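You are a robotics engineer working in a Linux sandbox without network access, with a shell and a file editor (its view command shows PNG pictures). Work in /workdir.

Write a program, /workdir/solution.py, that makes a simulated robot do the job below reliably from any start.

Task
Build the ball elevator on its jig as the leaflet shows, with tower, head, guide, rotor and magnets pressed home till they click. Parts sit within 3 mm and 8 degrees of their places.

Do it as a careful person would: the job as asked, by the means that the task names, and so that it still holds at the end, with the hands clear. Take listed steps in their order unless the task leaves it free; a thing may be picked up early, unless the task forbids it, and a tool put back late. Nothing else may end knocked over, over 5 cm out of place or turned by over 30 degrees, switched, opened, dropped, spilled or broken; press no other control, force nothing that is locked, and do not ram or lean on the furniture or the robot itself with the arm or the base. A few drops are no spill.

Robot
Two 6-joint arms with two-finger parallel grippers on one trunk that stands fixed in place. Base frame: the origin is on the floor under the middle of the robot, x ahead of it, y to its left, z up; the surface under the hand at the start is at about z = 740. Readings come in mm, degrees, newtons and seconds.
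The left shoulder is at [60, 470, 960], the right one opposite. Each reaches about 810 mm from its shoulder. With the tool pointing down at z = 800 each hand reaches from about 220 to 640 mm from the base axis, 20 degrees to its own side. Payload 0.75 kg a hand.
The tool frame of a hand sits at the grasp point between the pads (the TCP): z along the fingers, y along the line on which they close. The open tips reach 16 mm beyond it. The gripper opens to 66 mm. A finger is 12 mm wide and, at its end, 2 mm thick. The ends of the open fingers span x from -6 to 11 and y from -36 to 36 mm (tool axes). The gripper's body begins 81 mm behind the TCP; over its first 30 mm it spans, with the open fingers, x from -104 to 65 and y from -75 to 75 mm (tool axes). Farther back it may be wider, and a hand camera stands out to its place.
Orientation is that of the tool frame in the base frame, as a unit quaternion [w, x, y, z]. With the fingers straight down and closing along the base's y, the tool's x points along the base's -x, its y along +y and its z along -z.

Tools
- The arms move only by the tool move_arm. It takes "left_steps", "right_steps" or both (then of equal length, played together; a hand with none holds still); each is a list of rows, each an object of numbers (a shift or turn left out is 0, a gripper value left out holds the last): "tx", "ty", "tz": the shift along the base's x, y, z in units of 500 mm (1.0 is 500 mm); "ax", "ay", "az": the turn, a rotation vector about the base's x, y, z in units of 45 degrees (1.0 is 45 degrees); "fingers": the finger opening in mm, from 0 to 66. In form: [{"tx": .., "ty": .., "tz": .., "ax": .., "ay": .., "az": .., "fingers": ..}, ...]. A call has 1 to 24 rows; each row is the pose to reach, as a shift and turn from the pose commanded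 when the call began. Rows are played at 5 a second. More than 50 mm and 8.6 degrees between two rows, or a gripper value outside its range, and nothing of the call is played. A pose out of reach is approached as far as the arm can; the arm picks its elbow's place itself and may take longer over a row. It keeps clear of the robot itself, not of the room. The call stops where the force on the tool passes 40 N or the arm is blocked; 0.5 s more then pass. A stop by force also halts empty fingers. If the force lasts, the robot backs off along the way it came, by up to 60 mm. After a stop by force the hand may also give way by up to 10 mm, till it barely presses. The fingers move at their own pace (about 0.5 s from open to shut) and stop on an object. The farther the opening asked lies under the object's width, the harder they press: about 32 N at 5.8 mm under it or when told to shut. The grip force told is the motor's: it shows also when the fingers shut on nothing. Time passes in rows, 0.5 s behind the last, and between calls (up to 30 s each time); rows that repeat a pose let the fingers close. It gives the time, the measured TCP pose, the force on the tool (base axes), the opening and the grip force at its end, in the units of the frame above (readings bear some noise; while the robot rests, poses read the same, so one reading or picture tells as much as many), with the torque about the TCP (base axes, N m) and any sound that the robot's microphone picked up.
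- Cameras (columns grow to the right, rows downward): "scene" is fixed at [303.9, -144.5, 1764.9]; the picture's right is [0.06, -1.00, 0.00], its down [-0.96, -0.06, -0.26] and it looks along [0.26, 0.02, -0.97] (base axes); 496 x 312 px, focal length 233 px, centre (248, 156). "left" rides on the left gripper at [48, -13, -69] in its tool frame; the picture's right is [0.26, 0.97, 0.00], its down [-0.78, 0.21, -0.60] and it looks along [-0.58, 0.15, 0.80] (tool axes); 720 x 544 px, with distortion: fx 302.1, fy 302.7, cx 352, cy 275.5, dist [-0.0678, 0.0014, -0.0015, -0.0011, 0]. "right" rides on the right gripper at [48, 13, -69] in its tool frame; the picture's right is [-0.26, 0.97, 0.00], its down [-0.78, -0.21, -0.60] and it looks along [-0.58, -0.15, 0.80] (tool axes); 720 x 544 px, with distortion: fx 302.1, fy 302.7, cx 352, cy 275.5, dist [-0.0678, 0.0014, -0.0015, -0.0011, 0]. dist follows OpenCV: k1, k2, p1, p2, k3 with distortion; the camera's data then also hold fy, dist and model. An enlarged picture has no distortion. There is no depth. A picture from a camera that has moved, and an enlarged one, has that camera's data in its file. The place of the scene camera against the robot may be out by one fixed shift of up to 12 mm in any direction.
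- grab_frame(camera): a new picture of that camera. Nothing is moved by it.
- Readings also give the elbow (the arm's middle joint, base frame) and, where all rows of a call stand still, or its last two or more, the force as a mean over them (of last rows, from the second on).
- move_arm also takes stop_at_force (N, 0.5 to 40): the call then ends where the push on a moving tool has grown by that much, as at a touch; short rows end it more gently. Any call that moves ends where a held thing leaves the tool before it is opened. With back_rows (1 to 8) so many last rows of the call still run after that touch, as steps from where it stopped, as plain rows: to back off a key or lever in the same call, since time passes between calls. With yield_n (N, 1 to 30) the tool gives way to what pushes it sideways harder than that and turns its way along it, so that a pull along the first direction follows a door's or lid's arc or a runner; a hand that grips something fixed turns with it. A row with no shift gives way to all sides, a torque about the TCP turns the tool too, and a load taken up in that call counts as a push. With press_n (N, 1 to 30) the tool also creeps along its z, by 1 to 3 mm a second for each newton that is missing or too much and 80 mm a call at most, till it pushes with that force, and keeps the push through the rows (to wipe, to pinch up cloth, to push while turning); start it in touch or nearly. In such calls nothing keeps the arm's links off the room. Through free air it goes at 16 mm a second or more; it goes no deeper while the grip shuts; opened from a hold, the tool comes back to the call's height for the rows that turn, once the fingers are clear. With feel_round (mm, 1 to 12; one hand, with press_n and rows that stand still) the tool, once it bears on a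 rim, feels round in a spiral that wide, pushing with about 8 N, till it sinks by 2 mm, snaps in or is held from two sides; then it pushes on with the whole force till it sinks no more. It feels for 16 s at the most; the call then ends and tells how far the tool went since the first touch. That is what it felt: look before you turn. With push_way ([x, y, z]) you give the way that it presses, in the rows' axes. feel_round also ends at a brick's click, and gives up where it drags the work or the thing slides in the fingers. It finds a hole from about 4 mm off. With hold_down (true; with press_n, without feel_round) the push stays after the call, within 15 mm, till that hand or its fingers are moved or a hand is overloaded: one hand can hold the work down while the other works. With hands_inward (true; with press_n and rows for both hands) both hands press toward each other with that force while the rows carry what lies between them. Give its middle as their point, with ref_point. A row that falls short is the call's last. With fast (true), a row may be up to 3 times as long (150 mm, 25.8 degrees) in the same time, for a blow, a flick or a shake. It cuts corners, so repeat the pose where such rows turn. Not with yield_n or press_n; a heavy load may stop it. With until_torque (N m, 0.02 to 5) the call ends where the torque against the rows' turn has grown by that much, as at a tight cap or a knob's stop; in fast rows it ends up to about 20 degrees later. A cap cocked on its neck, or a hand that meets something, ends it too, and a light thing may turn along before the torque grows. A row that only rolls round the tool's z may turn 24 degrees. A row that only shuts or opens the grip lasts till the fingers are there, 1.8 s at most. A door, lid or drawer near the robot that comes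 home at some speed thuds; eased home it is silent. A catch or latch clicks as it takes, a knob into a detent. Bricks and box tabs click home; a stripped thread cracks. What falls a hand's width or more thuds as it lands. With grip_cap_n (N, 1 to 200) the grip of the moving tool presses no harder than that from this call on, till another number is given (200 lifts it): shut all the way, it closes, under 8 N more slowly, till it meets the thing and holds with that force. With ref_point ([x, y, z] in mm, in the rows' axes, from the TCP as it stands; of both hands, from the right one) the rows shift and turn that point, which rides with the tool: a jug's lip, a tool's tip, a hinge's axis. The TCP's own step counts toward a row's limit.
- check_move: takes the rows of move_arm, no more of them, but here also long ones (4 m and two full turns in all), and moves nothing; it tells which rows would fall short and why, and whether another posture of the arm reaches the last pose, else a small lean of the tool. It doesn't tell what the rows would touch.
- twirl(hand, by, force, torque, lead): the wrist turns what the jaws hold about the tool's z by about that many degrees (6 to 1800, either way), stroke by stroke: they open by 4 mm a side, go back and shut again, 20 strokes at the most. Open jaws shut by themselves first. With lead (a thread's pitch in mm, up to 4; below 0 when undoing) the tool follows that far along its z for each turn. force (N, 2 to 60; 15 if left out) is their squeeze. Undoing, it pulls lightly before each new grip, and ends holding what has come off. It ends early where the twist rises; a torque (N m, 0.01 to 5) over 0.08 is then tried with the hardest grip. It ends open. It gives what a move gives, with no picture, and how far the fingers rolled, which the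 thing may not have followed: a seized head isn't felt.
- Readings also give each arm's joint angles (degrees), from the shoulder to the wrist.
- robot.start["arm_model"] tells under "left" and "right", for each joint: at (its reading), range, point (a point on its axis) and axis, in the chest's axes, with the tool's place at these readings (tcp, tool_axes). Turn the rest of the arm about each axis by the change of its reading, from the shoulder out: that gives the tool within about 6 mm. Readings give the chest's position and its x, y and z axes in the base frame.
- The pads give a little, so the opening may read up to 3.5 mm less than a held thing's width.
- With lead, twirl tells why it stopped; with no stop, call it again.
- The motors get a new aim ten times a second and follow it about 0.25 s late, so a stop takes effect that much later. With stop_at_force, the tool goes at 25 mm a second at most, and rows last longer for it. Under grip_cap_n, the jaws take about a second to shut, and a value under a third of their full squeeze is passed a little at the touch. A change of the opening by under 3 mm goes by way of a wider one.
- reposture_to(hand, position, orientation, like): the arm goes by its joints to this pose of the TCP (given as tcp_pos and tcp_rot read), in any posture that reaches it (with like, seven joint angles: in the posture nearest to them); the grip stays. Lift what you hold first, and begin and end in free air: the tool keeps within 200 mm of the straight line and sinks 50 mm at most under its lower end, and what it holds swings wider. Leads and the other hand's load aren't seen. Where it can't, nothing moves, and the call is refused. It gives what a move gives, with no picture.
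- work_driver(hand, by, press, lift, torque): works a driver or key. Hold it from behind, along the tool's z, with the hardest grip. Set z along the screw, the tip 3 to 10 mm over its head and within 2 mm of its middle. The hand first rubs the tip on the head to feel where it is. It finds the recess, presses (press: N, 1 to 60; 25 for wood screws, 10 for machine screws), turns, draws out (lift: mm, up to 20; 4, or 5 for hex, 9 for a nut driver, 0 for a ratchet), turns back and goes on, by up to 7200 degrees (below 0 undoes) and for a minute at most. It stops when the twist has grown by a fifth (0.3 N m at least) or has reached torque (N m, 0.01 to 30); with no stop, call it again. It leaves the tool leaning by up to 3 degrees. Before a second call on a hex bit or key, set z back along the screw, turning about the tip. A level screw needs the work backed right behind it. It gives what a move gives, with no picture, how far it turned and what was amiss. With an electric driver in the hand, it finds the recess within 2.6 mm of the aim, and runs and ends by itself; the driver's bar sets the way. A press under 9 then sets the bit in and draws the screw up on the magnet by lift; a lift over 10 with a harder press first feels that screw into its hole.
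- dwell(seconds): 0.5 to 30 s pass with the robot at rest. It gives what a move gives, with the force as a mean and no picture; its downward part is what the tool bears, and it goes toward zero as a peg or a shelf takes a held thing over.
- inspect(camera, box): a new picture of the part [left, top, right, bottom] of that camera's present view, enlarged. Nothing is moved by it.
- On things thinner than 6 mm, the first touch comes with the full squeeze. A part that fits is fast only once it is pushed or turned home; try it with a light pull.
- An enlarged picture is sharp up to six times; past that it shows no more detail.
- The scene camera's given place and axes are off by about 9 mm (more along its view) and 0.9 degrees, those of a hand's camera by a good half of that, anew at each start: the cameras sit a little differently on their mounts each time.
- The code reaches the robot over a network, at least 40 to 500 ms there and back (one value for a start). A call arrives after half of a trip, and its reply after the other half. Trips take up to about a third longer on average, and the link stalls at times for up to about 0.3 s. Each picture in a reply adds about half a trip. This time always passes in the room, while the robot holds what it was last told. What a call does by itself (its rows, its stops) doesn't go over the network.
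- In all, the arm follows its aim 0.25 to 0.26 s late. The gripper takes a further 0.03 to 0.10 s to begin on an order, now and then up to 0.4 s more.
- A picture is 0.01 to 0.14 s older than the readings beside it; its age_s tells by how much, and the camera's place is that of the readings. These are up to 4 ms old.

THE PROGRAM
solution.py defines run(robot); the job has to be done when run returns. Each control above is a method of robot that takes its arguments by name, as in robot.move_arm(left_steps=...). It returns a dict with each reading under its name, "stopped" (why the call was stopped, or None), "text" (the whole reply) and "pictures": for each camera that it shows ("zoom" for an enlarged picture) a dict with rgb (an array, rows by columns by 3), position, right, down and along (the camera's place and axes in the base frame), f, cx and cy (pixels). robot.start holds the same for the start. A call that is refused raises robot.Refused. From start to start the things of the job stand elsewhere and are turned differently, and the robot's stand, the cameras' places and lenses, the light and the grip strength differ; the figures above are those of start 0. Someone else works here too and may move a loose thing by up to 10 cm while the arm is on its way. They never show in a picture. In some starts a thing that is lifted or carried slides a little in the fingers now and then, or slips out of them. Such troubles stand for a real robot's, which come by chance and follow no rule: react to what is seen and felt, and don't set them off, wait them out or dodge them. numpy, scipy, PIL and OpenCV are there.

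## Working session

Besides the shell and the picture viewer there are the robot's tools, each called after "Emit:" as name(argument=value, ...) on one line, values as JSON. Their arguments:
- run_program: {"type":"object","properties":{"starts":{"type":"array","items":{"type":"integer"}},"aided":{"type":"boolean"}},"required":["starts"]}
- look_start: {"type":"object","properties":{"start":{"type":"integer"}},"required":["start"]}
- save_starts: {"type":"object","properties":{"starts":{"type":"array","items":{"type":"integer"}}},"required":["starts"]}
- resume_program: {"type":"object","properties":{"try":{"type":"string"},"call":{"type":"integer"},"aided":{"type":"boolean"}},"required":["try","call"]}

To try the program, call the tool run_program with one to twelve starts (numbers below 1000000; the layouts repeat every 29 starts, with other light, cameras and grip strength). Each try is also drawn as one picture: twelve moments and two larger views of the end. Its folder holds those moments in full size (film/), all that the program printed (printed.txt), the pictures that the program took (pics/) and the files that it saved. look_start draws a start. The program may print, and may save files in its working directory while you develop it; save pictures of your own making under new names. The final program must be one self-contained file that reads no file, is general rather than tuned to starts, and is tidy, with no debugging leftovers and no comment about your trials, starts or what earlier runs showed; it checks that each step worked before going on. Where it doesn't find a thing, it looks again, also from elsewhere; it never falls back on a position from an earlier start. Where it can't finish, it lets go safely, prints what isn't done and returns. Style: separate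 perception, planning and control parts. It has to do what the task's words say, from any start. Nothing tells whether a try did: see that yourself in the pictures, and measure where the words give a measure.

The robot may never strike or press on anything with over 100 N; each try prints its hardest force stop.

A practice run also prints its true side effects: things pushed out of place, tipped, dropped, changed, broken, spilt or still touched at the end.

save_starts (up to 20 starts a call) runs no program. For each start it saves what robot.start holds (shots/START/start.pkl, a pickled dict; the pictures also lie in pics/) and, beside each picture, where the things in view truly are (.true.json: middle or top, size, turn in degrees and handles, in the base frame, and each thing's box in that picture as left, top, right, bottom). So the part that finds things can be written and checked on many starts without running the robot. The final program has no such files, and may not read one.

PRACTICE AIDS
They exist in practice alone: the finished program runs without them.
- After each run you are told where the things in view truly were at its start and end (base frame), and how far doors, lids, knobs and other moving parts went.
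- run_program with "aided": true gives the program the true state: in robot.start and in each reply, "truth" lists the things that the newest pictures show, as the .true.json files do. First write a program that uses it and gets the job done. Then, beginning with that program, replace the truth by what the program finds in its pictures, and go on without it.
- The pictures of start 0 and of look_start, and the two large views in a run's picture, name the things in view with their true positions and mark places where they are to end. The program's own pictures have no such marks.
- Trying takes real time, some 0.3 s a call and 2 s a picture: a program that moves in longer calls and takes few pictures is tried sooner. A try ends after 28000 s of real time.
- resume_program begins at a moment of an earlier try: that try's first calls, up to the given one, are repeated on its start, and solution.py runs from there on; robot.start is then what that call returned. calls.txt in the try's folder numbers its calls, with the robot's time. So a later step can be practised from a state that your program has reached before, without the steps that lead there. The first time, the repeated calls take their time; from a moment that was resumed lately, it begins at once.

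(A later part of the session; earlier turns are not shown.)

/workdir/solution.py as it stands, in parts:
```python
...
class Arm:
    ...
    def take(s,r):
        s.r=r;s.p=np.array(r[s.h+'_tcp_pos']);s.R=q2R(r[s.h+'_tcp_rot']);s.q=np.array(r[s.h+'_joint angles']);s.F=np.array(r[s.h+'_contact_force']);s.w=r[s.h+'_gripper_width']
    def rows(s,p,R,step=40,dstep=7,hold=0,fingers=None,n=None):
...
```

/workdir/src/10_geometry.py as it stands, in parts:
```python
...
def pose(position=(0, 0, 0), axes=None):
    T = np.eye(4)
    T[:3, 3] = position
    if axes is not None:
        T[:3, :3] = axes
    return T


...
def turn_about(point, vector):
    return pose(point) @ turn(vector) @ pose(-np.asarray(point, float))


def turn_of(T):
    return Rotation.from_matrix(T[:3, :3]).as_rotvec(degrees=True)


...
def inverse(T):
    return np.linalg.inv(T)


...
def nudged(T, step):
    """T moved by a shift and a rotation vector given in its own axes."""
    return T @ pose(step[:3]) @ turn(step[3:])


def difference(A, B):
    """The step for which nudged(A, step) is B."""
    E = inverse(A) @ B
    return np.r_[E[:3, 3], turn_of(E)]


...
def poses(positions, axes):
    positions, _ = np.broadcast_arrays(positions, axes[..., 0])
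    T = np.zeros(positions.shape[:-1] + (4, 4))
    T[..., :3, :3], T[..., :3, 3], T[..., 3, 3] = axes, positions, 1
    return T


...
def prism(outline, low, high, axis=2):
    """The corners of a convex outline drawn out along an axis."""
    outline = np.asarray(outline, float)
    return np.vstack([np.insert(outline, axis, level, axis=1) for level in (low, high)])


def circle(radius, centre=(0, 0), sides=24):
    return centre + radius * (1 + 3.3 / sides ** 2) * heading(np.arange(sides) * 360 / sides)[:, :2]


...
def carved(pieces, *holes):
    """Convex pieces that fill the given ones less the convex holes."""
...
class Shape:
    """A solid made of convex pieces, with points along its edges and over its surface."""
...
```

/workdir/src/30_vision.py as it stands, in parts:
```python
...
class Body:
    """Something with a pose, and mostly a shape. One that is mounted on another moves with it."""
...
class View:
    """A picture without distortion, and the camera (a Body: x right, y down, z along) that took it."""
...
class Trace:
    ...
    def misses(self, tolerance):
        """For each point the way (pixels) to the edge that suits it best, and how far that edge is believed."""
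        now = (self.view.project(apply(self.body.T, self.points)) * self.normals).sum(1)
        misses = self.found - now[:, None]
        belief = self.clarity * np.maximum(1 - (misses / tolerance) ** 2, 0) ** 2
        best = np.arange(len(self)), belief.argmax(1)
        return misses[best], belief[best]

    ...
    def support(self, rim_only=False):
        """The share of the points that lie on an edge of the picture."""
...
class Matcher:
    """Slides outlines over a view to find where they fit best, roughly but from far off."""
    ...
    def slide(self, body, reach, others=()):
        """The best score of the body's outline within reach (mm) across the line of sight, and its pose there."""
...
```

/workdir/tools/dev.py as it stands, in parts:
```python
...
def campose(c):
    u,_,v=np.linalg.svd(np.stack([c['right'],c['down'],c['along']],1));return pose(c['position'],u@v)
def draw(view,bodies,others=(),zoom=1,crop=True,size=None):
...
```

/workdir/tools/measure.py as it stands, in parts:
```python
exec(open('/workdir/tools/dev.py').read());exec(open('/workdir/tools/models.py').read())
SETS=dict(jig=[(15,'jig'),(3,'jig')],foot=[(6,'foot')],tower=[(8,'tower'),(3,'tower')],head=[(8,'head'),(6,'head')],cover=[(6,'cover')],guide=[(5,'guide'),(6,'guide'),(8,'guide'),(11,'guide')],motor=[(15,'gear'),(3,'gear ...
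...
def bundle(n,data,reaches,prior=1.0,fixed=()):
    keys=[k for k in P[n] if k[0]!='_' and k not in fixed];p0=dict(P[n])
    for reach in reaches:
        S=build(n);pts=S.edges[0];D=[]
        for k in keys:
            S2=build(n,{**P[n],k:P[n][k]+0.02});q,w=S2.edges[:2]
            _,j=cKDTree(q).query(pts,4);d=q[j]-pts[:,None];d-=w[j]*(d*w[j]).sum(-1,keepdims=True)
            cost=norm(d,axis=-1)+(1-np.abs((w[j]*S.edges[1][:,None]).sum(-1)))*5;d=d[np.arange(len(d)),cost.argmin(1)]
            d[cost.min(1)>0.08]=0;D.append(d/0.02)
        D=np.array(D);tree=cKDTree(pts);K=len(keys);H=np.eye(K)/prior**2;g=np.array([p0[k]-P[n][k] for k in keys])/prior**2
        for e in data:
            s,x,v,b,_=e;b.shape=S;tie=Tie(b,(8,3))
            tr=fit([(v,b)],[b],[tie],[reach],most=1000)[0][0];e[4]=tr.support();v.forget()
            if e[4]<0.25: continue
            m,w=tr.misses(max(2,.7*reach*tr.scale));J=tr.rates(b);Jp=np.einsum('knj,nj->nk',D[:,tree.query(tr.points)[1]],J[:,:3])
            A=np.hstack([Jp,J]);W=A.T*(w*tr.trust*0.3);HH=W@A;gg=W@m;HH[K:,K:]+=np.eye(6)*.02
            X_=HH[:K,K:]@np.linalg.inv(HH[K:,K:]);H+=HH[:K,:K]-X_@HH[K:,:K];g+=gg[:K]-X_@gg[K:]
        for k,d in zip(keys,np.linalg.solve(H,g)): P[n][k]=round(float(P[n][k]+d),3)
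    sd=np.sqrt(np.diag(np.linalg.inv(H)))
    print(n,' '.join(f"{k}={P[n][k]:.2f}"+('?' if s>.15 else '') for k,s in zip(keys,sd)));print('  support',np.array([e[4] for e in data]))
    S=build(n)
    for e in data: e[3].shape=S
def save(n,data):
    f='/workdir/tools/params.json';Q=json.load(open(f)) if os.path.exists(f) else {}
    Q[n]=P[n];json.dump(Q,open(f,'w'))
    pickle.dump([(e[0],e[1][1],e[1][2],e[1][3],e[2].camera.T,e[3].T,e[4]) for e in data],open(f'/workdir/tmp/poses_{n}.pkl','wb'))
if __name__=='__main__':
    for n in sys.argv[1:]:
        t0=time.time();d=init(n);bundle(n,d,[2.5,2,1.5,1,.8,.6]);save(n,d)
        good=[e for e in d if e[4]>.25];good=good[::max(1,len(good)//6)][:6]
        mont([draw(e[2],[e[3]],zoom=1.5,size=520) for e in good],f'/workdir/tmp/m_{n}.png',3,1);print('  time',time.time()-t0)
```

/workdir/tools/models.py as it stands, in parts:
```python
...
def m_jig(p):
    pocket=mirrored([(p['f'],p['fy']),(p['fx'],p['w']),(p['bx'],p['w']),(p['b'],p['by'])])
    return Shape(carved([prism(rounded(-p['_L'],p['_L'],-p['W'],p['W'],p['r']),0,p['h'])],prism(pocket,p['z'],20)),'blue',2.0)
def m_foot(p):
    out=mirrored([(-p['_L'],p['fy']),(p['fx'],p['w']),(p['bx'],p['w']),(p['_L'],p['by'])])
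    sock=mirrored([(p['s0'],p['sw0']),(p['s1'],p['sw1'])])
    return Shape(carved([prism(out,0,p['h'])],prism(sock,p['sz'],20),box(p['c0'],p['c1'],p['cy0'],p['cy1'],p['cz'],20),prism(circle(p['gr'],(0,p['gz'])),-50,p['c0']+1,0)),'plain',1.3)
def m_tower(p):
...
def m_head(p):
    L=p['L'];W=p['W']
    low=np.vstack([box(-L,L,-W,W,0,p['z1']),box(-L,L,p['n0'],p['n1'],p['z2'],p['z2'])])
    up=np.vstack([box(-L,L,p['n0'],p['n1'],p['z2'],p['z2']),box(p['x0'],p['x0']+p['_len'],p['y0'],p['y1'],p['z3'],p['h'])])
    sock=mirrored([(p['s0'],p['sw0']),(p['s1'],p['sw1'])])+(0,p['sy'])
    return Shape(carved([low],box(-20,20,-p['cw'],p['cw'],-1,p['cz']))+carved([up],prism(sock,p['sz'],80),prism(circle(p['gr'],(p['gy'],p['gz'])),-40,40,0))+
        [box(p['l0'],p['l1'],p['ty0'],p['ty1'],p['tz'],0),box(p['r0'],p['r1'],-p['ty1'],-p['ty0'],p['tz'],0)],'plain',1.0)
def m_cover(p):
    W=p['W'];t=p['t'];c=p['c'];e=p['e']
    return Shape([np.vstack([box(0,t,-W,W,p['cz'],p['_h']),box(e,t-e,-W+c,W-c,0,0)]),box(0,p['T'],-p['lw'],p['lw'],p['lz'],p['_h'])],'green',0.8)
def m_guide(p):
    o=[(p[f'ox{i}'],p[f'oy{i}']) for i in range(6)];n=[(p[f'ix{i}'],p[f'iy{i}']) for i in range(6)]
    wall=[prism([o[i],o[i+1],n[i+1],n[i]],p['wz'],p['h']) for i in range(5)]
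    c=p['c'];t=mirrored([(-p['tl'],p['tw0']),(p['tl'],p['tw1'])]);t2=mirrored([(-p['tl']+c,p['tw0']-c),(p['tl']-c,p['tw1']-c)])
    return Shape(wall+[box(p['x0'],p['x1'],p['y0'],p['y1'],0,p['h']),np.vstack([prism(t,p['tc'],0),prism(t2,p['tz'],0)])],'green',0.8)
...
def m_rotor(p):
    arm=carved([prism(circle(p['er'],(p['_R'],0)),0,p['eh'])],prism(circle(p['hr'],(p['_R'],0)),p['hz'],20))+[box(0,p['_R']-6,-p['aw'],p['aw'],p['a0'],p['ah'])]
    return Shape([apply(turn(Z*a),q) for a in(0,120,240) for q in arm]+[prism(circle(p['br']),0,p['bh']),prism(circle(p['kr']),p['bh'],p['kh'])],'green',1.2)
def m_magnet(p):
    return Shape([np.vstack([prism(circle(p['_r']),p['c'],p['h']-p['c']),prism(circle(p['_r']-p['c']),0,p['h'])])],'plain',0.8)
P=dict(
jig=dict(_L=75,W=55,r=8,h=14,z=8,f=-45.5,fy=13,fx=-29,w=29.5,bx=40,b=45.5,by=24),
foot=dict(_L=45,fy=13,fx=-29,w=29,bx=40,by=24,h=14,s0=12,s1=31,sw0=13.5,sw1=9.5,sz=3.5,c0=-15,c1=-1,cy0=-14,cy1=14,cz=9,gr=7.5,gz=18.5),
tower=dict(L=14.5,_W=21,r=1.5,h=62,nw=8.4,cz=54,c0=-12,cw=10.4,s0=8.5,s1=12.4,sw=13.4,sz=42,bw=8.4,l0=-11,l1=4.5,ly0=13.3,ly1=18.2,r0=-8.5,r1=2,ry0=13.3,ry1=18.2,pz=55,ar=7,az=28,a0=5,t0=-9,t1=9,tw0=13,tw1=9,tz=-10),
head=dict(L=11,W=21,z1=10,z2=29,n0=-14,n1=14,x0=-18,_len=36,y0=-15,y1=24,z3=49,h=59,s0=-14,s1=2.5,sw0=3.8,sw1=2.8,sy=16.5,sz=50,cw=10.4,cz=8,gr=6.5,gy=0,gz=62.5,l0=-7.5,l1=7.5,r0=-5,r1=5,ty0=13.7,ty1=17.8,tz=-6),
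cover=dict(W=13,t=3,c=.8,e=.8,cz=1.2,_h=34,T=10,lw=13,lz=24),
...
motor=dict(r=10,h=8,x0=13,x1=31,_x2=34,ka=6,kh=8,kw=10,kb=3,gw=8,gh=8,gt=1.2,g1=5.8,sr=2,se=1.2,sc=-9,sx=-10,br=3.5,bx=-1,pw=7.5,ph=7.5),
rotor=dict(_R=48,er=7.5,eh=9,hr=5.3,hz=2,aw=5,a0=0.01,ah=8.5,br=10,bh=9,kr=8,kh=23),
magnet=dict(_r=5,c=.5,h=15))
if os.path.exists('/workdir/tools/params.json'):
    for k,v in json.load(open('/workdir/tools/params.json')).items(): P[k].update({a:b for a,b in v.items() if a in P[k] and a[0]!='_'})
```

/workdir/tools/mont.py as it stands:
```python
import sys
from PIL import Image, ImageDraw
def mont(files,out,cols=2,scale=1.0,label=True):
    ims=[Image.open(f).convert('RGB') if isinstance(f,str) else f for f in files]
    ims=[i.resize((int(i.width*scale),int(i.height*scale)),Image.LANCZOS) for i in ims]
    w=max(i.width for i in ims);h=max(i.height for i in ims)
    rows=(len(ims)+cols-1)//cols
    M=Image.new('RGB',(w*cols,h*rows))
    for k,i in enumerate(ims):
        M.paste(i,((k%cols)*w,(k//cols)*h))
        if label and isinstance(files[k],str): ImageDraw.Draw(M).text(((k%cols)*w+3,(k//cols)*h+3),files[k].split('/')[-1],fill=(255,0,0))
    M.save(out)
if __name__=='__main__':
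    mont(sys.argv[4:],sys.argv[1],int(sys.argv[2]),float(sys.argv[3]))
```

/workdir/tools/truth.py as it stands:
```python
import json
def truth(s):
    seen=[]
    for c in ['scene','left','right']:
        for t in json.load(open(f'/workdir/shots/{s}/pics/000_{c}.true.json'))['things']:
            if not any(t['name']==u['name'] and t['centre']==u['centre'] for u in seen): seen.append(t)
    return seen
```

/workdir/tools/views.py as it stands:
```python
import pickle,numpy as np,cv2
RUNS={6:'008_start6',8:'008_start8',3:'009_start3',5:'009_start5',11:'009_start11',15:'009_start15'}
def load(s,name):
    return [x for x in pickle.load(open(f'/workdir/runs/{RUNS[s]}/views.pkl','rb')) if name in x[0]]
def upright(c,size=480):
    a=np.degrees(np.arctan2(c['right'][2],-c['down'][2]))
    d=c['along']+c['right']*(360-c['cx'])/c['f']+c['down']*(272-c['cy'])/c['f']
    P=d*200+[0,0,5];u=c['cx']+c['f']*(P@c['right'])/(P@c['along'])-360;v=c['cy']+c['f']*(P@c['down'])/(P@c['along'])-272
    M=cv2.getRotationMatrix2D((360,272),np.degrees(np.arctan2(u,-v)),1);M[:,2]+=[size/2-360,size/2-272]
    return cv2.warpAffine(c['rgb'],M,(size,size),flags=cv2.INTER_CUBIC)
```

View /workdir/tmp/a.png

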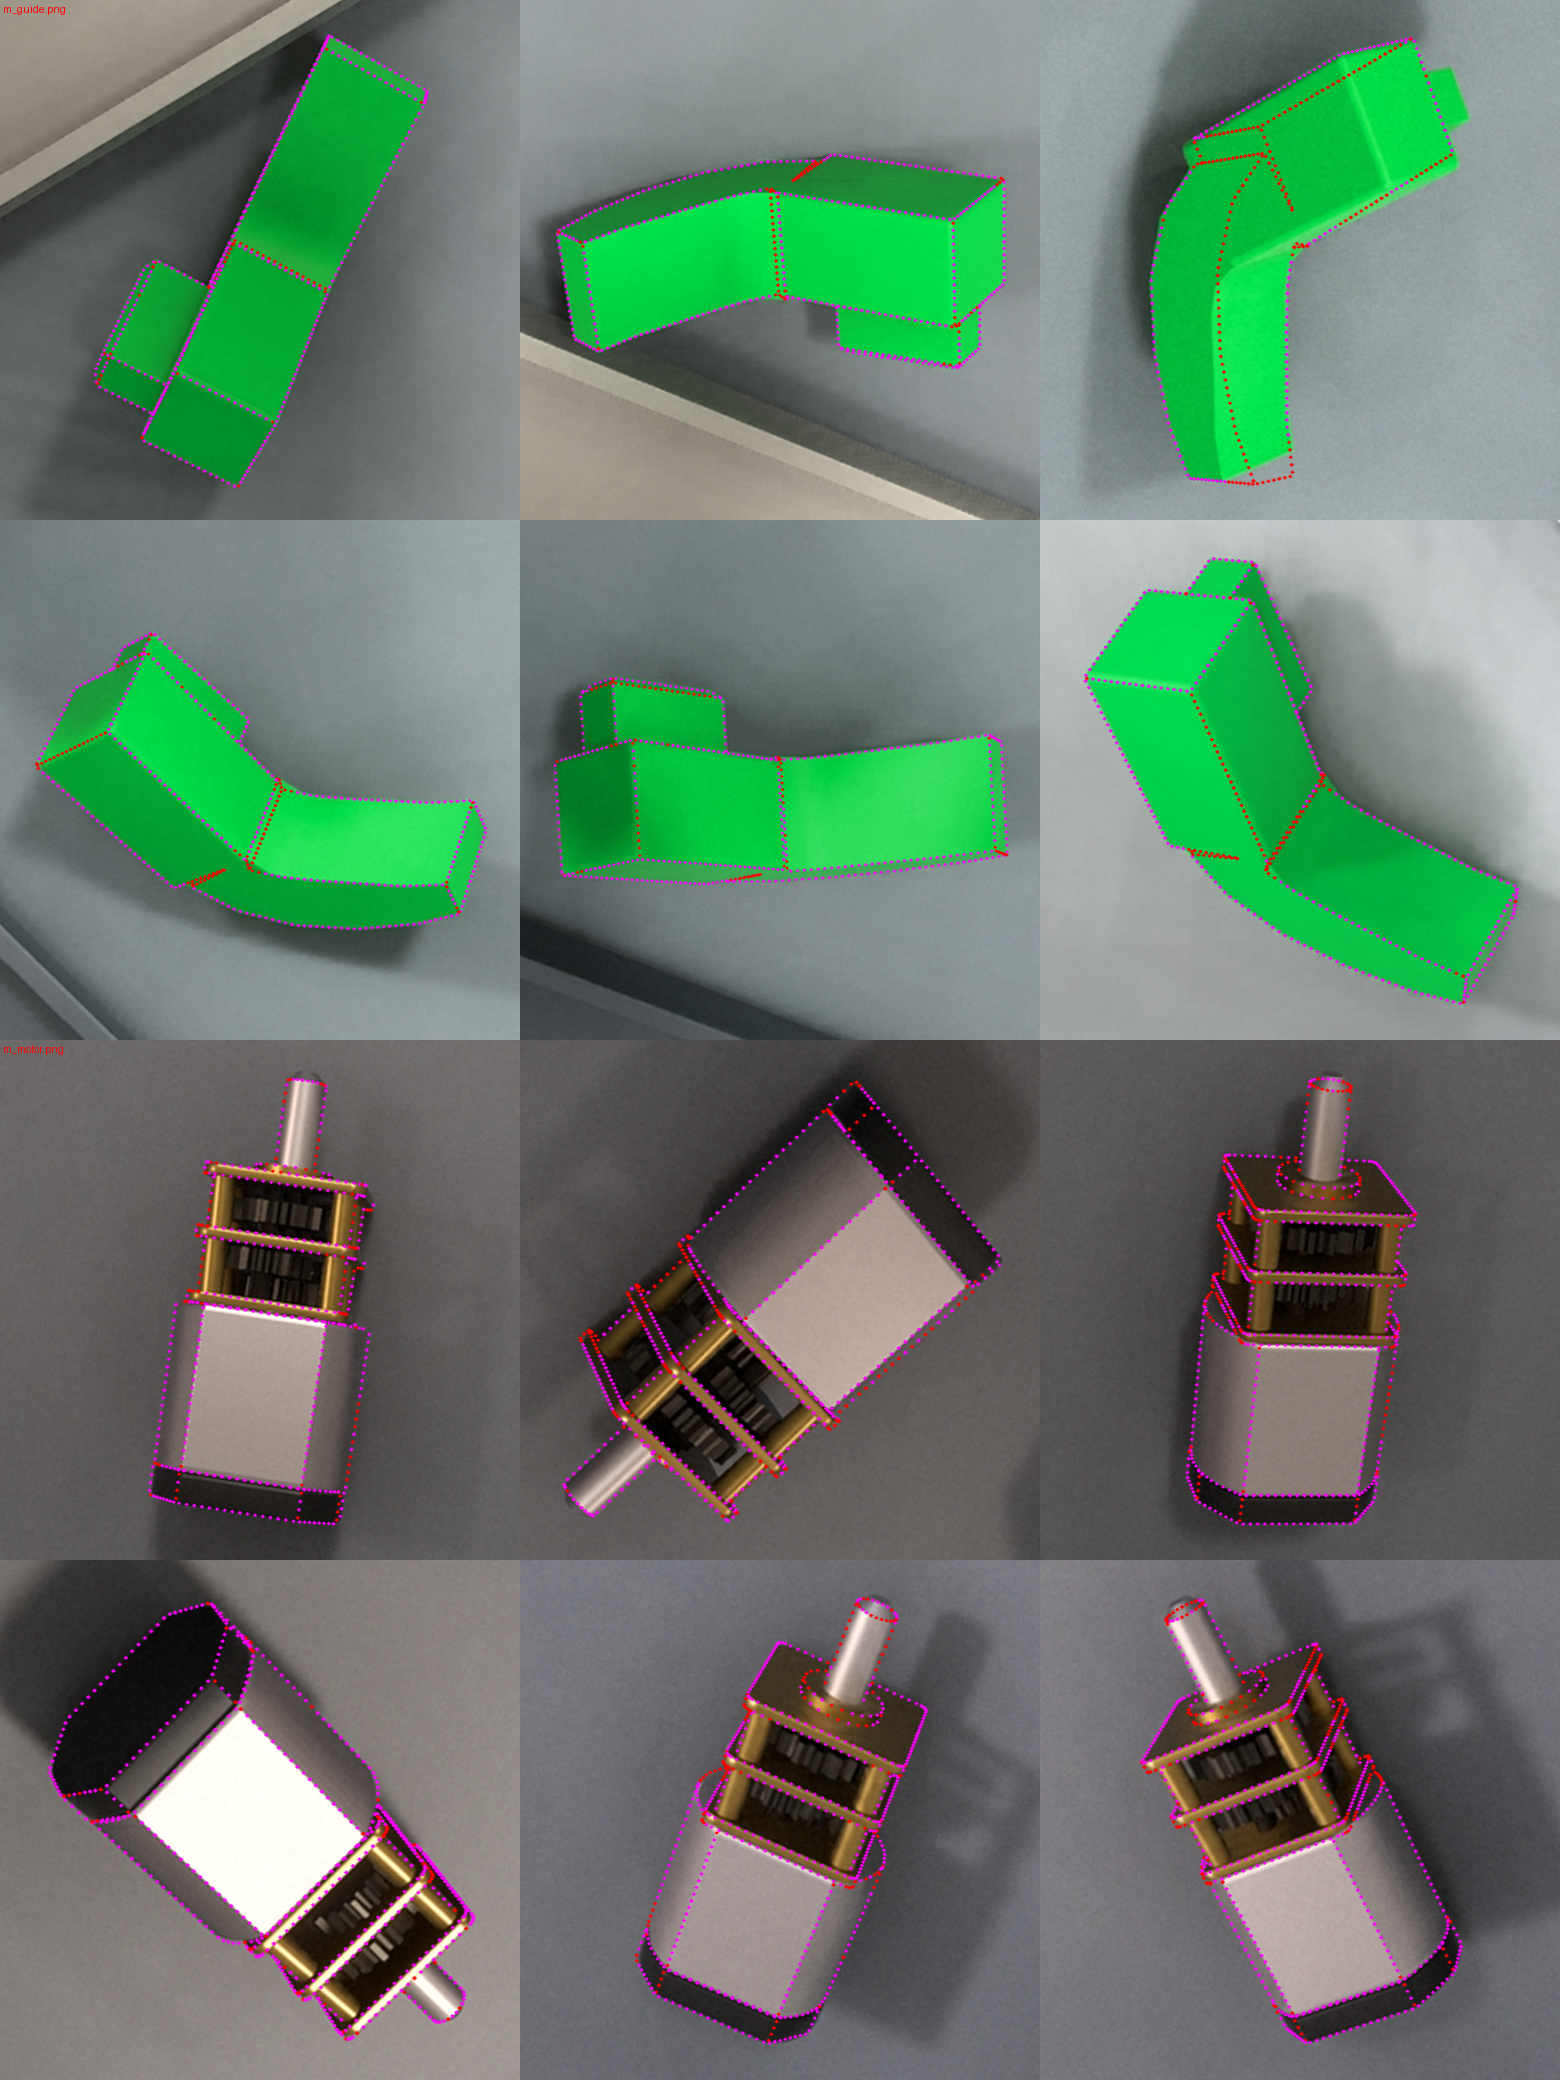

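```bash
cd /workdir; python3 - <<'E'
import json;Q=json.load(open('tools/params.json'))
s=open('tools/models.py').read()
s=s.replace("carved([prism(out,0,p['h'])],prism(sock","carved([prism(out,p['zb'],14)],prism(sock").replace("foot=dict(_L=45,fy=13,fx=-29,w=29,bx=40,by=24,h=14","foot=dict(_L=45,fy=13,fx=-29,w=29,bx=40,by=24,zb=1.44")
for k in('sz','cz','gz'):Q['foot'][k]+=1.44
s=s.replace("p['r']),0,p['h'])],prism(pocket","p['r']),p['zb'],14)],prism(pocket").replace("r=8,h=14,z=8","r=8,zb=2.4,z=8");Q['jig']['z']+=2.4
s=s.replace("L=p['L'];W=p['W']\n","L=p['L'];W=p['_W']\n").replace("p['x0']+p['_len']","p['x1']").replace("head=dict(L=11,W=21","head=dict(L=11,_W=21").replace("_len=36","x1=15.1")
for k in Q['head']:Q['head'][k]*=1.015
s=s.replace("wall=[prism([o[i],o[i+1],n[i+1],n[i]],p['wz'],p['h']) for i in range(5)]","o[0]=(-12.5,o[0][1]);n[0]=(-12.5,n[0][1])\n    wall=[prism([o[i],o[i+1],n[i+1],n[i]],0,p['h']) for i in range(5)]").replace("wz=0,","")
Q['guide'].update(oy0=4,iy0=-5.5)
Q['motor'].update(se=1.2,sc=-9.3,sx=-10.5)
Q['magnet'].update(c=.5,h=15)
s=s.replace("return Shape([np.vstack([prism(circle(p['_r']),p['c'],p['h']-p['c']),prism(circle(p['_r']-p['c']),0,p['h'])])],'plain',0.8)","return Shape([prism(circle(p['_r']),0,p['h'])],'plain',0.8)")
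s=s.replace("p['a0'],p['ah'])]","0,p['eh'])]").replace("a0=0.01,ah=8.5,","").replace("p['bh']","p['eh']").replace("bh=9,","").replace("-p['lw'],p['lw']","-W,W").replace("lw=13,","")
open('tools/models.py','w').write(s)
json.dump(Q,open('tools/params.json','w'))
s=open('tools/measure.py').read()
s=s.replace("if e[4]<0.25: continue","if e[4]<0.65: continue").replace("[2.5,2,1.5,1,.8,.6]","[1.5,1,.8,.6,.5,.4]").replace("e[4]>.25","e[4]>.65")
open('tools/measure.py','w').write(s)
E
export OMP_NUM_THREADS=1 OPENBLAS_NUM_THREADS=1; python3 tools/measure.py jig cover motor magnet tower > tmp/o1.txt 2>&1 & python3 tools/measure.py guide rotor foot head | grep -v '^ '; wait; grep -v '^ ' tmp/o1.txt; python3 - <<'E'
import sys; sys.path.insert(0,'tools')
from mont import *
mont([Image.open(f'tmp/m_{n}.png').crop((520*(k%3),520*(k//3),520*(k%3)+520,520*(k//3)+520)) for n,ks in (('jig',(1,3)),('tower',(1,3)),('head',(1,3)),('cover',(2,)),('rotor',(2,)),('foot',(3,))) for k in ks],'tmp/a.png',3,1)
E
```

```text
guide h=13.18 x0=-13.16 x1=9.98 y0=-7.47 y1=5.85 tl=8.11 tw0=3.97 tw1=2.83 tz=-8.11 tc=-7.23 c=1.09 ox0=-14.06? oy0=3.93 ox1=-19.95? oy1=0.61 ox2=-25.06? oy2=-4.96? ox3=-28.73? oy3=-12.54? ox4=-30.79? oy4=-20.41? ox5=-31.16? oy5=-26.75 ix0=-12.99? iy0=-5.50? ix1=-14.02? iy1=-7.97? ix2=-17.07 iy2=-9.35 ix3=-19.68 iy3=-14.07? ix4=-24.60? iy4=-23.57? ix5=-26.24 iy5=-28.49
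rotor er=8.00 eh=9.59 hr=5.24 hz=2.94? aw=4.97 br=11.10 kr=7.93 kh=22.70
foot fy=13.98 fx=-29.96 w=28.96 bx=40.01 by=24.01 zb=1.48 s0=11.29 s1=31.80 sw0=14.31 sw1=10.19 sz=5.10 c0=-16.20 c1=-1.72 cy0=-13.84? cy1=14.00? cz=10.52? gr=8.60? gz=20.11
head L=11.45 z1=11.89 z2=28.57 n0=-13.16 n1=13.50 x0=-21.46 x1=15.07 y0=-16.04 y1=24.11 z3=46.99 h=56.77 s0=-17.28 s1=-0.76 sw0=4.28 sw1=3.02 sy=15.61 sz=48.61 cw=10.51 cz=8.37 gr=8.23 gy=0.01 gz=62.36? l0=-7.97 l1=8.10? r0=-5.42 r1=5.49? ty0=13.35 ty1=17.91 tz=-7.08
jig W=54.96 r=7.42? zb=2.47? z=9.10 f=-45.56 fy=14.17? fx=-30.26 w=29.50 bx=40.35? b=45.64 by=24.17?
cover W=12.94 t=2.62 c=1.24? e=1.29 cz=0.88 T=9.38 lz=23.43
motor r=10.26 h=8.07 x0=13.77 x1=30.64 ka=6.35 kh=8.27 kw=10.04 kb=3.12 gw=8.19 gh=8.21 gt=1.08 g1=6.15 sr=2.06 se=0.13? sc=-9.82 sx=-10.61 br=4.14 bx=-1.02 pw=7.30 ph=6.39
magnet c=0.50? h=15.06?
tower L=14.54 r=1.41 h=62.34 nw=8.27 cz=54.34 c0=-11.87 cw=10.27 s0=8.97 s1=12.23 sw=13.25 sz=42.52 bw=7.97 l0=-11.25 l1=5.22 ly0=13.10 ly1=18.16 r0=-8.72 r1=2.72 ry0=13.13 ry1=18.16 pz=54.55? ar=6.91 az=29.36 a0=5.64 t0=-10.02? t1=9.96? tw0=14.01? tw1=10.06 tz=-8.16?
```

View /workdir/tmp/a.png

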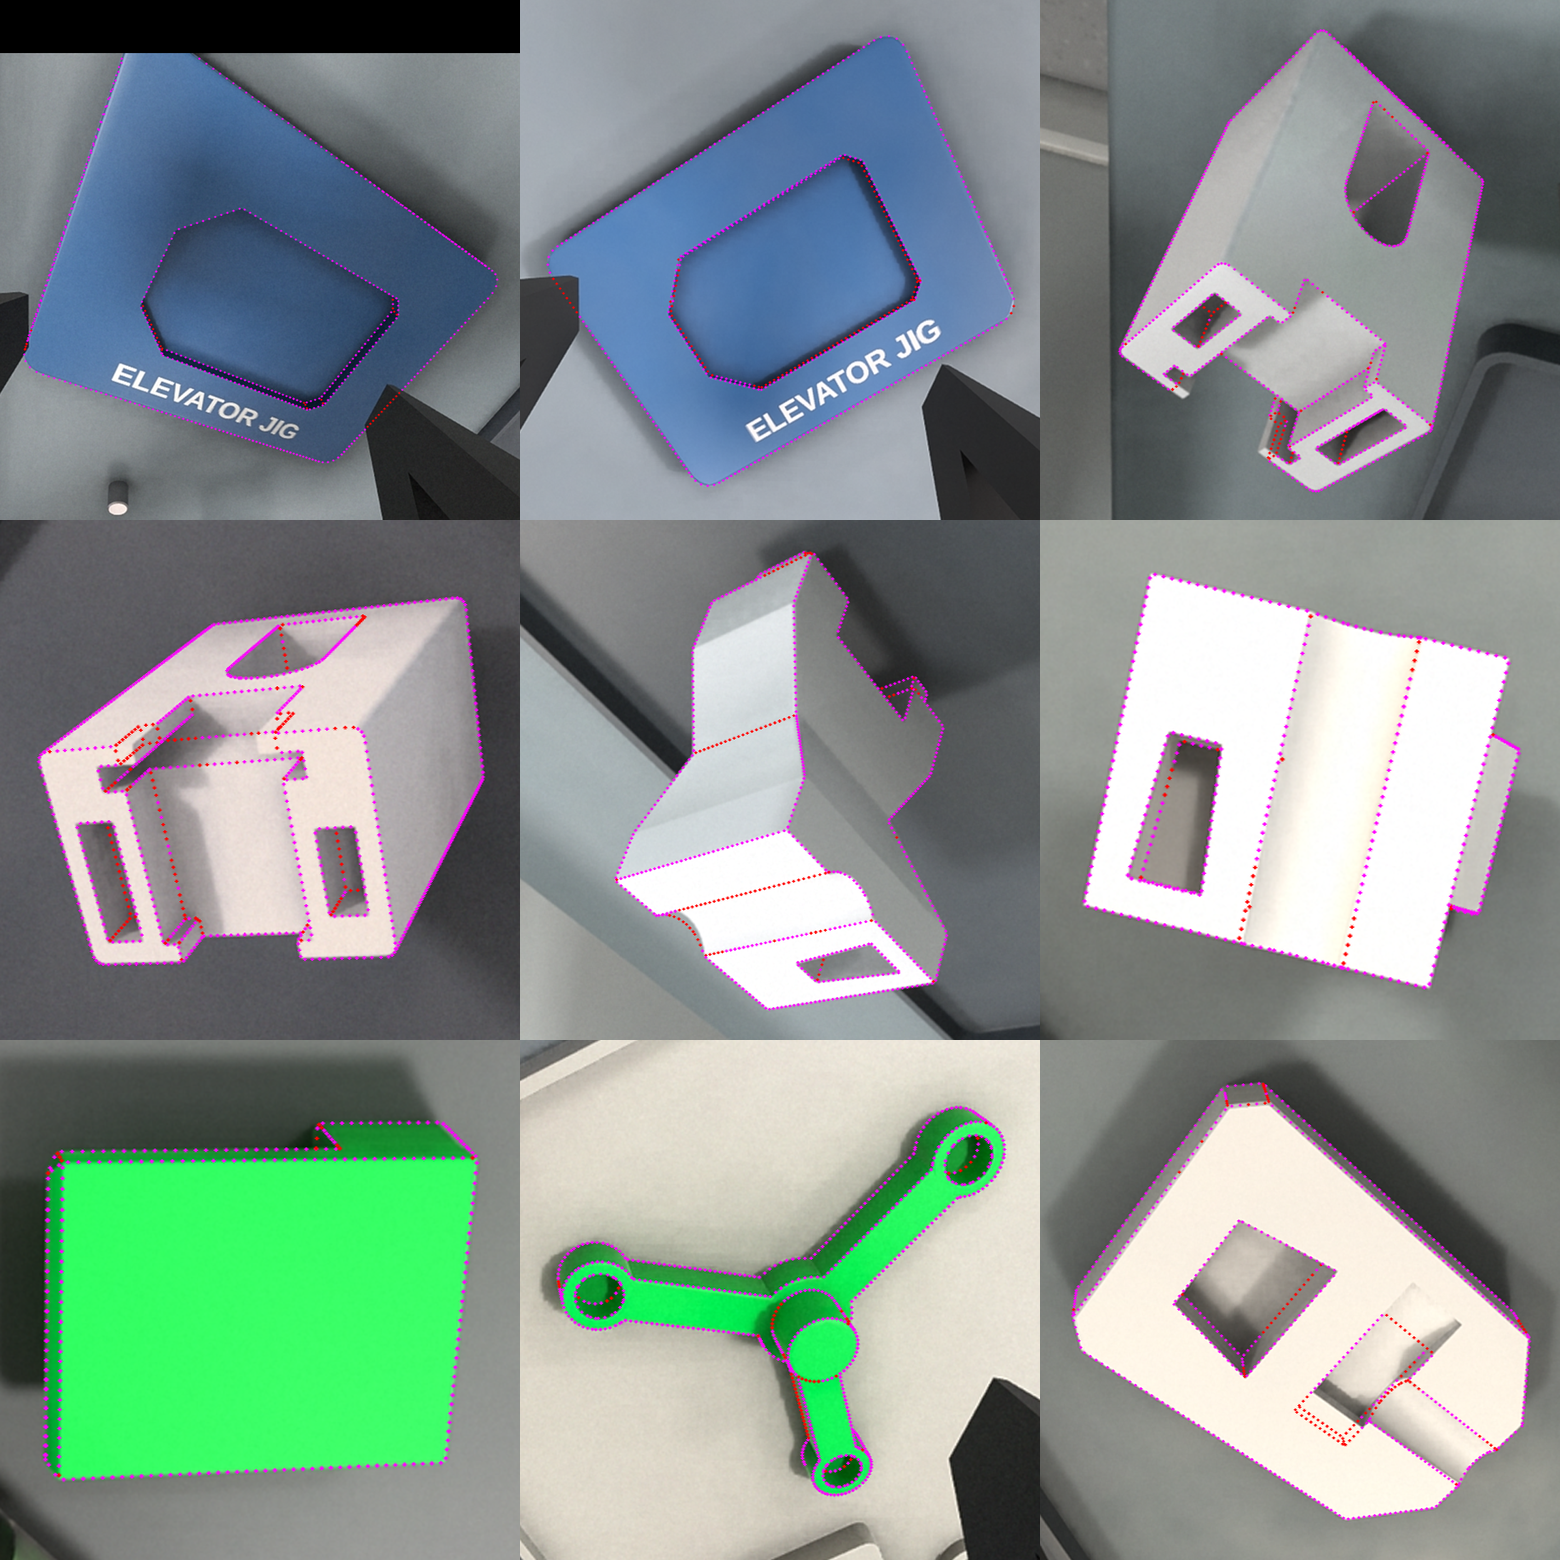

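```bash
cd /workdir
cat > src/15_kinematics.py <<'E'

# ======================================================================================================
# The arms' kinematics (six joints; all functions work on stacks of postures)
# ======================================================================================================

HANDS = ("left", "right")
SIDE = {"left": 1.0, "right": -1.0}
UPPER_ARM, UPPER_BEND, FOREARM, WRIST_TO_TCP = 305.85, 11.227, 300.0, 199.75
JOINT_LOW = np.array([-60, -60, 38, -168, -98, -168.0])
JOINT_HIGH = np.array([95, 64, 150, 168, 112, 168.0])


def other_hand(hand):
    return HANDS[1 - HANDS.index(hand)]


def spin(axis, angles):
    """Rotation matrices about one of the three axes."""
    c, s = np.cos(angles * RAD), np.sin(angles * RAD)
    i, j = (axis + 1) % 3, (axis + 2) % 3
    R = np.zeros(np.shape(angles) + (3, 3))
    R[..., axis, axis], R[..., i, i], R[..., j, j], R[..., i, j], R[..., j, i] = 1, c, c, -s, s
    return R


class Chain:
    """The links of one arm."""

    TOOL = np.array([[0, 0, 1.0], [0, 1, 0], [-1, 0, 0]])

    def __init__(self, hand, shoulder):
        self.shoulder = np.asarray(shoulder, float)
        self.signs = np.where([1, 0, 0, 1, 0, 1], -SIDE[hand], 1)

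    def links(self, q):
        """The tool's pose, and each joint's place and axis."""
        q = np.moveaxis(np.asarray(q, float) * self.signs, -1, 0)
        waist = spin(2, q[0])
        elbow = self.shoulder + UPPER_ARM * (waist @ spin(1, q[1] + UPPER_BEND))[..., 2]
        forearm = waist @ spin(1, q[1] + q[2] - 90) @ spin(0, q[3])
        wrist = elbow + FOREARM * forearm[..., 0]
        hand = forearm @ spin(1, q[4]) @ spin(0, q[5])
        shoulder = np.broadcast_to(self.shoulder, elbow.shape)
        places = np.stack([shoulder, shoulder, elbow, wrist, wrist, wrist], -2)
        axes = np.stack([waist[..., 2], waist[..., 1], waist[..., 1], forearm[..., 0], forearm[..., 1], hand[..., 0]], -2)
        return poses(wrist + WRIST_TO_TCP * hand[..., 0], hand @ self.TOOL), places, axes * self.signs[:, None]

    def tool(self, q):
        return self.links(q)[0]

    def rates(self, q):
        """The tool's step, in its own axes, for one degree of each joint."""
        T, places, axes = self.links(q)
        return np.hstack([np.cross(axes, T[:3, 3] - places) @ T[:3, :3] * RAD, axes @ T[:3, :3]]).T

    def posture(self, T, flipped=False):
        """The joint angles that give the tool this pose; out of reach, the elbow comes out straight."""
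        wrist = T[..., :3, 3] - WRIST_TO_TCP * T[..., :3, 2] - self.shoulder
        span = norm(wrist, axis=-1)
        lean = np.arctan2(np.hypot(wrist[..., 0], wrist[..., 1]), wrist[..., 2]) / RAD
        rise, drop = (np.arccos(np.clip((a * a + span * span - b * b) / (2 * a * span), -1, 1)) / RAD
                      for a, b in ((UPPER_ARM, FOREARM), (FOREARM, UPPER_ARM)))
        waist, shoulder = np.arctan2(wrist[..., 1], wrist[..., 0]) / RAD, lean - rise - UPPER_BEND
        M = np.swapaxes(spin(2, waist) @ spin(1, lean + drop - 90), -1, -2) @ T[..., :3, :3] @ self.TOOL.T
        s = np.where(flipped, -1.0, 1.0)
        roll, twist = np.arctan2(s * M[..., 1, 0], -s * M[..., 2, 0]), np.arctan2(s * M[..., 0, 1], s * M[..., 0, 2])
        bend = s * np.arccos(np.clip(M[..., 0, 0], -1, 1))
        return np.stack([waist, shoulder, lean + drop - shoulder, roll / RAD, bend / RAD, twist / RAD], -1) * self.signs

    def loads(self, q):
        """About the torque (N m) that the arm's own weight puts on each joint."""
        T, places, axes = self.links(q)
        shoulder, elbow, wrist = places[..., 1, :], places[..., 2, :], places[..., 3, :]
        masses = [(0.8, 0.3 * shoulder + 0.7 * elbow, 2), (0.75, 0.4 * elbow + 0.6 * wrist, 3),
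                  (1.0, T[..., :3, :] @ [-18, 0, -115, 1], 6)]
        return sum(mass * 9.81e-3 * np.cross(at[..., None, :] - places, axes)[..., 2] * (np.arange(6) < joints)
                   for mass, at, joints in masses)

E
cat > tools/calib.py <<'E'
exec(open('/workdir/tools/dev.py').read())
from scipy.optimize import least_squares
def toolpose(r,h): q=r[h+'_tcp_rot'];return pose(r[h+'_tcp_pos'],Rotation.from_quat(q[1:]+q[:1]).as_matrix())
data={}
for n in('jig','foot','tower','head','guide','motor','rotor','cover'):
    for s,h,t,r,C,B,sup in pickle.load(open(f'/workdir/tmp/poses_{n}.pkl','rb')):
        if sup>.75 and r[h+'_joint angles'][3]>15: data.setdefault((s,h),[]).append((n,t,r,C,B))
for (s,h),D in data.items():
    if len(D)<15: continue
    ch=Chain(h,[60,470*SIDE[h],960]);names=sorted(set(d[0] for d in D))
    M=[inverse(toolpose(d[2],h))@d[3] for d in D];M0=nudged(M[0],np.median([difference(M[0],m) for m in M],0))
    Q=np.array([ch.posture(d[3]@inverse(M0)) for d in D]);L=ch.loads(Q)
    B0={n:[d[4] for d in D if d[0]==n][0] for n in names}
    def res(x,mode):
        dq=x[:6]+(L*x[12:18] if mode>0 else 0)+(np.tanh(L/0.05)*x[18:24] if mode>1 else 0)
        T=ch.tool(Q+dq);Mc=nudged(M0,x[6:12]);o=[]
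        Bs={n:nudged(B0[n],x[24+7*i:30+7*i]) for i,n in enumerate(names)}
        for d,t in zip(D,T):
            rel=inverse(d[3])@d[4];rel[:3,3]*=1+x[30+7*names.index(d[0])]/100
            o.append(difference(Bs[d[0]],t@Mc@rel)*[1,1,1,2,2,2])
        return np.r_[np.ravel(o),x[:24]*.1,np.ravel([Bs[n][:2,2]*200 for n in names if n not in('guide','cover')])]
    print(s,h,len(D),names,'mount',M0[:3,3],turn_of(M0))
    for mode in(0,1,2):
        x=least_squares(res,np.zeros(24+7*len(names)),args=(mode,),loss='soft_l1',max_nfev=15).x
        e=res(x,mode)[:6*len(D)].reshape(-1,6)/[1,1,1,2,2,2]
        print('  ',mode,'rms',np.sqrt((e[:,:3]**2).mean()).round(2),np.sqrt((e[:,3:]**2).mean()).round(2),*(['off',x[:6],'cam',x[6:12],'\n      sag',x[13:18],'play',x[19:24],'scale%',x[30::7]] if mode else []))
E
OMP_NUM_THREADS=1 python3 tools/calib.py
```

```text
3 left 15 ['jig', 'rotor'] mount [ 47.86 -12.71 -69.85] [-31.16 -24.    72.45]
   0 rms 0.31 0.1
   1 rms 0.25 0.09 off [-0.   -0.56  1.81  0.08  0.29 -5.21] cam [ 6.79  2.1  -3.95 -0.17  0.53  0.1 ] 
      sag [ 0.04 -0.45  0.33 -0.26  0.48] play [-0. -0. -0.  0.  0.] scale% [1.14 0.06]
   2 rms 0.24 0.09 off [-0.   -0.28  0.95  0.07  0.3  -5.19] cam [ 6.76  2.07 -3.87 -0.17  0.54  0.1 ] 
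      sag [ 0.04 -0.48  0.09 -0.28  1.09] play [-0.28  0.95  0.05  0.01 -0.04] scale% [1.03 0.04]
6 right 33 ['cover', 'foot', 'head'] mount [ 47.62  12.45 -68.96] [-25.68 -33.37 100.75]
   0 rms 0.19 0.25
   1 rms 0.18 0.24 off [-0.   -0.39  0.4   0.54  0.23  0.62] cam [ 0.67 -1.31 -0.25  0.39 -0.02  0.03] 
      sag [ 0.02 -0.06 -0.4  -0.36 -0.37] play [-0.  0.  0. -0.  0.] scale% [-1.42 -1.39 -1.98]
   2 rms 0.18 0.24 off [-0.   -0.19  0.18  0.56  0.22  0.63] cam [ 0.69 -1.23 -0.35  0.38 -0.02  0.03] 
      sag [ 0.02 -0.05 -0.29 -0.22 -0.33] play [-0.19  0.18 -0.02 -0.03 -0.01] scale% [-1.44 -1.42 -1.91]
8 right 19 ['guide', 'head', 'tower'] mount [ 47.96  12.73 -68.8 ] [-25.69 -33.43 100.82]
   0 rms 0.31 0.27
   1 rms 0.84 0.28 off [-4.05  0.05 -0.04  5.5   0.27  3.39] cam [ 5.88 -3.9   2.14 -0.46  1.5  -1.06] 
      sag [-0.01  0.17  1.5   0.68 -2.57] play [ 0.  0.  0. -0. -0.] scale% [0.43 1.76 2.32]
   2 rms 0.42 0.26 off [-4.2  -0.15 -0.31  5.48  0.28  2.66] cam [ 5.14 -3.33  1.63 -0.28  1.69 -0.93] 
      sag [ 0.03  0.41  1.75  0.43 -0.04] play [-0.15 -0.31  0.02 -0.04 -0.27] scale% [0.05 1.73 2.24]
3 right 19 ['motor', 'tower'] mount [ 47.85  12.53 -68.65] [-25.68 -33.36 100.78]
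   0 rms 0.3 0.23
   1 rms 0.3 0.22 off [ 0.89 -0.1  -0.1  -1.94 -2.6  -1.46] cam [-2.59  3.68 -0.57  0.1  -0.53  0.5 ] 
      sag [ 0.01  0.07 -0.19 -0.25  0.18] play [ 0. -0. -0. -0.  0.] scale% [-2.65  0.21]
   2 rms 0.29 0.22 off [ 0.49 -0.   -0.02 -1.94 -2.57 -1.47] cam [-2.59  3.66 -0.56  0.08 -0.51  0.51] 
      sag [ 0.01  0.04 -0.43 -0.04 -0.49] play [-0.   -0.02  0.08 -0.05  0.05] scale% [-2.59  0.22]
```

```bash
cd /workdir; cat > tools/finger.py <<'E'
exec(open('/workdir/tools/dev.py').read())
from scipy.optimize import least_squares
def toolpose(r,h): q=r[h+'_tcp_rot'];return pose(r[h+'_tcp_pos'],Rotation.from_quat(q[1:]+q[:1]).as_matrix())
def undist(c):
    K=np.array([[c['f'],0,c['cx']-.5],[0,c['fy'],c['cy']-.5],[0,0,1]]);K2=K.copy();K2[1,1]=c['f']
    return {**c,'rgb':cv2.undistort(c['rgb'],K,np.array(c['dist']),None,K2)}
o=[x for x in pickle.load(open('runs/007_start0/grip.pkl','rb')) if x[0]!='body']
p=dict(a0=-2.7,a1=9.5,b0=-24,b1=19,i0=0,i1=2,o0=2,o1=20)
def corners(p,w): 
    c=np.vstack([box(p['a0'],p['a1'],p['i0'],p['o0'],16,16),box(p['b0'],p['b1'],p['i1'],p['o1'],-30,-30)])+[0,w/2,0]
    return [c,c*[1,-1,1]]
def mk(p,w):
    S=Shape(corners(p,w),'black',0.7);e=S.edges;k=e[0][:,2]>-29;S.edges=tuple(a[k] for a in e);return S
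D=[]
for kind,r,c in o:
    if kind=='own': c=undist(c)
    v=View(c,Body(campose(c)));w=r['left_gripper_width'];b=Body(toolpose(r,'left'),mk(p,w))
    if kind!='own': b.local=Matcher(v,'plain',4).slide(b,50)[1]
    else: b.local=Matcher(v,'plain',2).slide(b,8)[1]
    D.append([kind,r,v,b,w,Tie(b,(10,4))])
keys=list(p)
for reach in(6,5,4,3,3,2,2,1.5,1,1,.7,.5):
    K=len(keys);H=np.eye(K)*.3;g=np.zeros(K);sup=[]
    for kind,r,v,b,w,tie in D:
        b.shape=mk(p,w);tr=fit([(v,b)],[b],[tie],[reach,reach])[0][0];sup.append(tr.support(True))
        if reach<3 and sup[-1]<.3: continue
        m,wt=tr.misses(max(2,.7*reach*tr.scale));J=tr.rates(b);P=tr.points;f=(16-P[:,2])/46;sy=np.sign(P[:,1])
        hi=P[:,0]>(1-f)*(p['a0']+p['a1'])/2+f*(p['b0']+p['b1'])/2;ou=np.abs(P[:,1])-w/2>(1-f)*(p['i0']+p['o0'])/2+f*(p['i1']+p['o1'])/2
        Jp=np.stack([J[:,0]*~hi*(1-f),J[:,0]*hi*(1-f),J[:,0]*~hi*f,J[:,0]*hi*f,J[:,1]*sy*~ou*(1-f),J[:,1]*sy*~ou*f,J[:,1]*sy*ou*(1-f),J[:,1]*sy*ou*f],1)
        A=np.hstack([Jp,J]);W=A.T*(wt*tr.trust*.3);HH=W@A;gg=W@m;HH[K:,K:]+=np.eye(6)*.02
        X_=HH[:K,K:]@np.linalg.inv(HH[K:,K:]);H+=HH[:K,:K]-X_@HH[K:,:K];g+=gg[:K]-X_@gg[K:]
    for k,d in zip(keys,np.linalg.solve(H,g)): p[k]+=d
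print({k:round(float(v),2) for k,v in p.items()},np.array(sup),[d[4] for d in D])
for d in D:
    if d[0]=='own': print('own',difference(inverse(toolpose(d[1],'left'))@d[2].camera.T,inverse(d[3].T)@d[2].camera.T))
E_=[d for d,s in zip(D,sup) if d[0]!='own' and s>.6]
def res(x): return np.r_[np.ravel([difference(pose(x[:3])@turn_about([400,60,880],x[3:6])@nudged(toolpose(d[1],'left'),np.r_[x[6:8],0,x[8:10],0]),d[3].T) for d in E_])]
s=least_squares(res,np.zeros(10),loss='soft_l1');print(s.x,np.abs(s.fun.reshape(-1,6)).mean(0))
mont([draw(d[2],[d[3]],crop=False) for d in (D[0],D[5],D[7],D[11])],'tmp/a.png',2,1)
pickle.dump([(d[0],d[1],d[2].camera.T,d[3].T) for d in D],open('tmp/fingerposes.pkl','wb'))
E
OMP_NUM_THREADS=1 python3 tools/finger.py
```

```text
{'a0': -2.26, 'a1': 7.89, 'b0': -19.31, 'b1': 13.7, 'i0': -1.33, 'i1': 2.1, 'o0': 0.77, 'o1': 22.27} [0.29 0.52 0.71 0.78 0.67 0.92 0.86 0.81 0.95 0.75 0.77 0.88 0.86 0.77] [65.9, 65.9, 65.9, 65.9, 65.9, 65.9, 65.9, 65.9, 20.3, 20.3, 20.3, 20.3, 0.0, 0.0]
own [ 1.49 -1.14  4.2   3.16 -0.04  0.68]
own [-2.92 -3.6  16.3   3.05  2.78 -0.09]
own [ 5.23 -0.37  1.6   2.8  -2.87  3.43]
[-5.71  0.67 -9.2  -0.09  0.91  0.06  3.    1.66 -0.4  -1.04] [7.31 3.37 3.02 2.95 1.87 2.79]
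```

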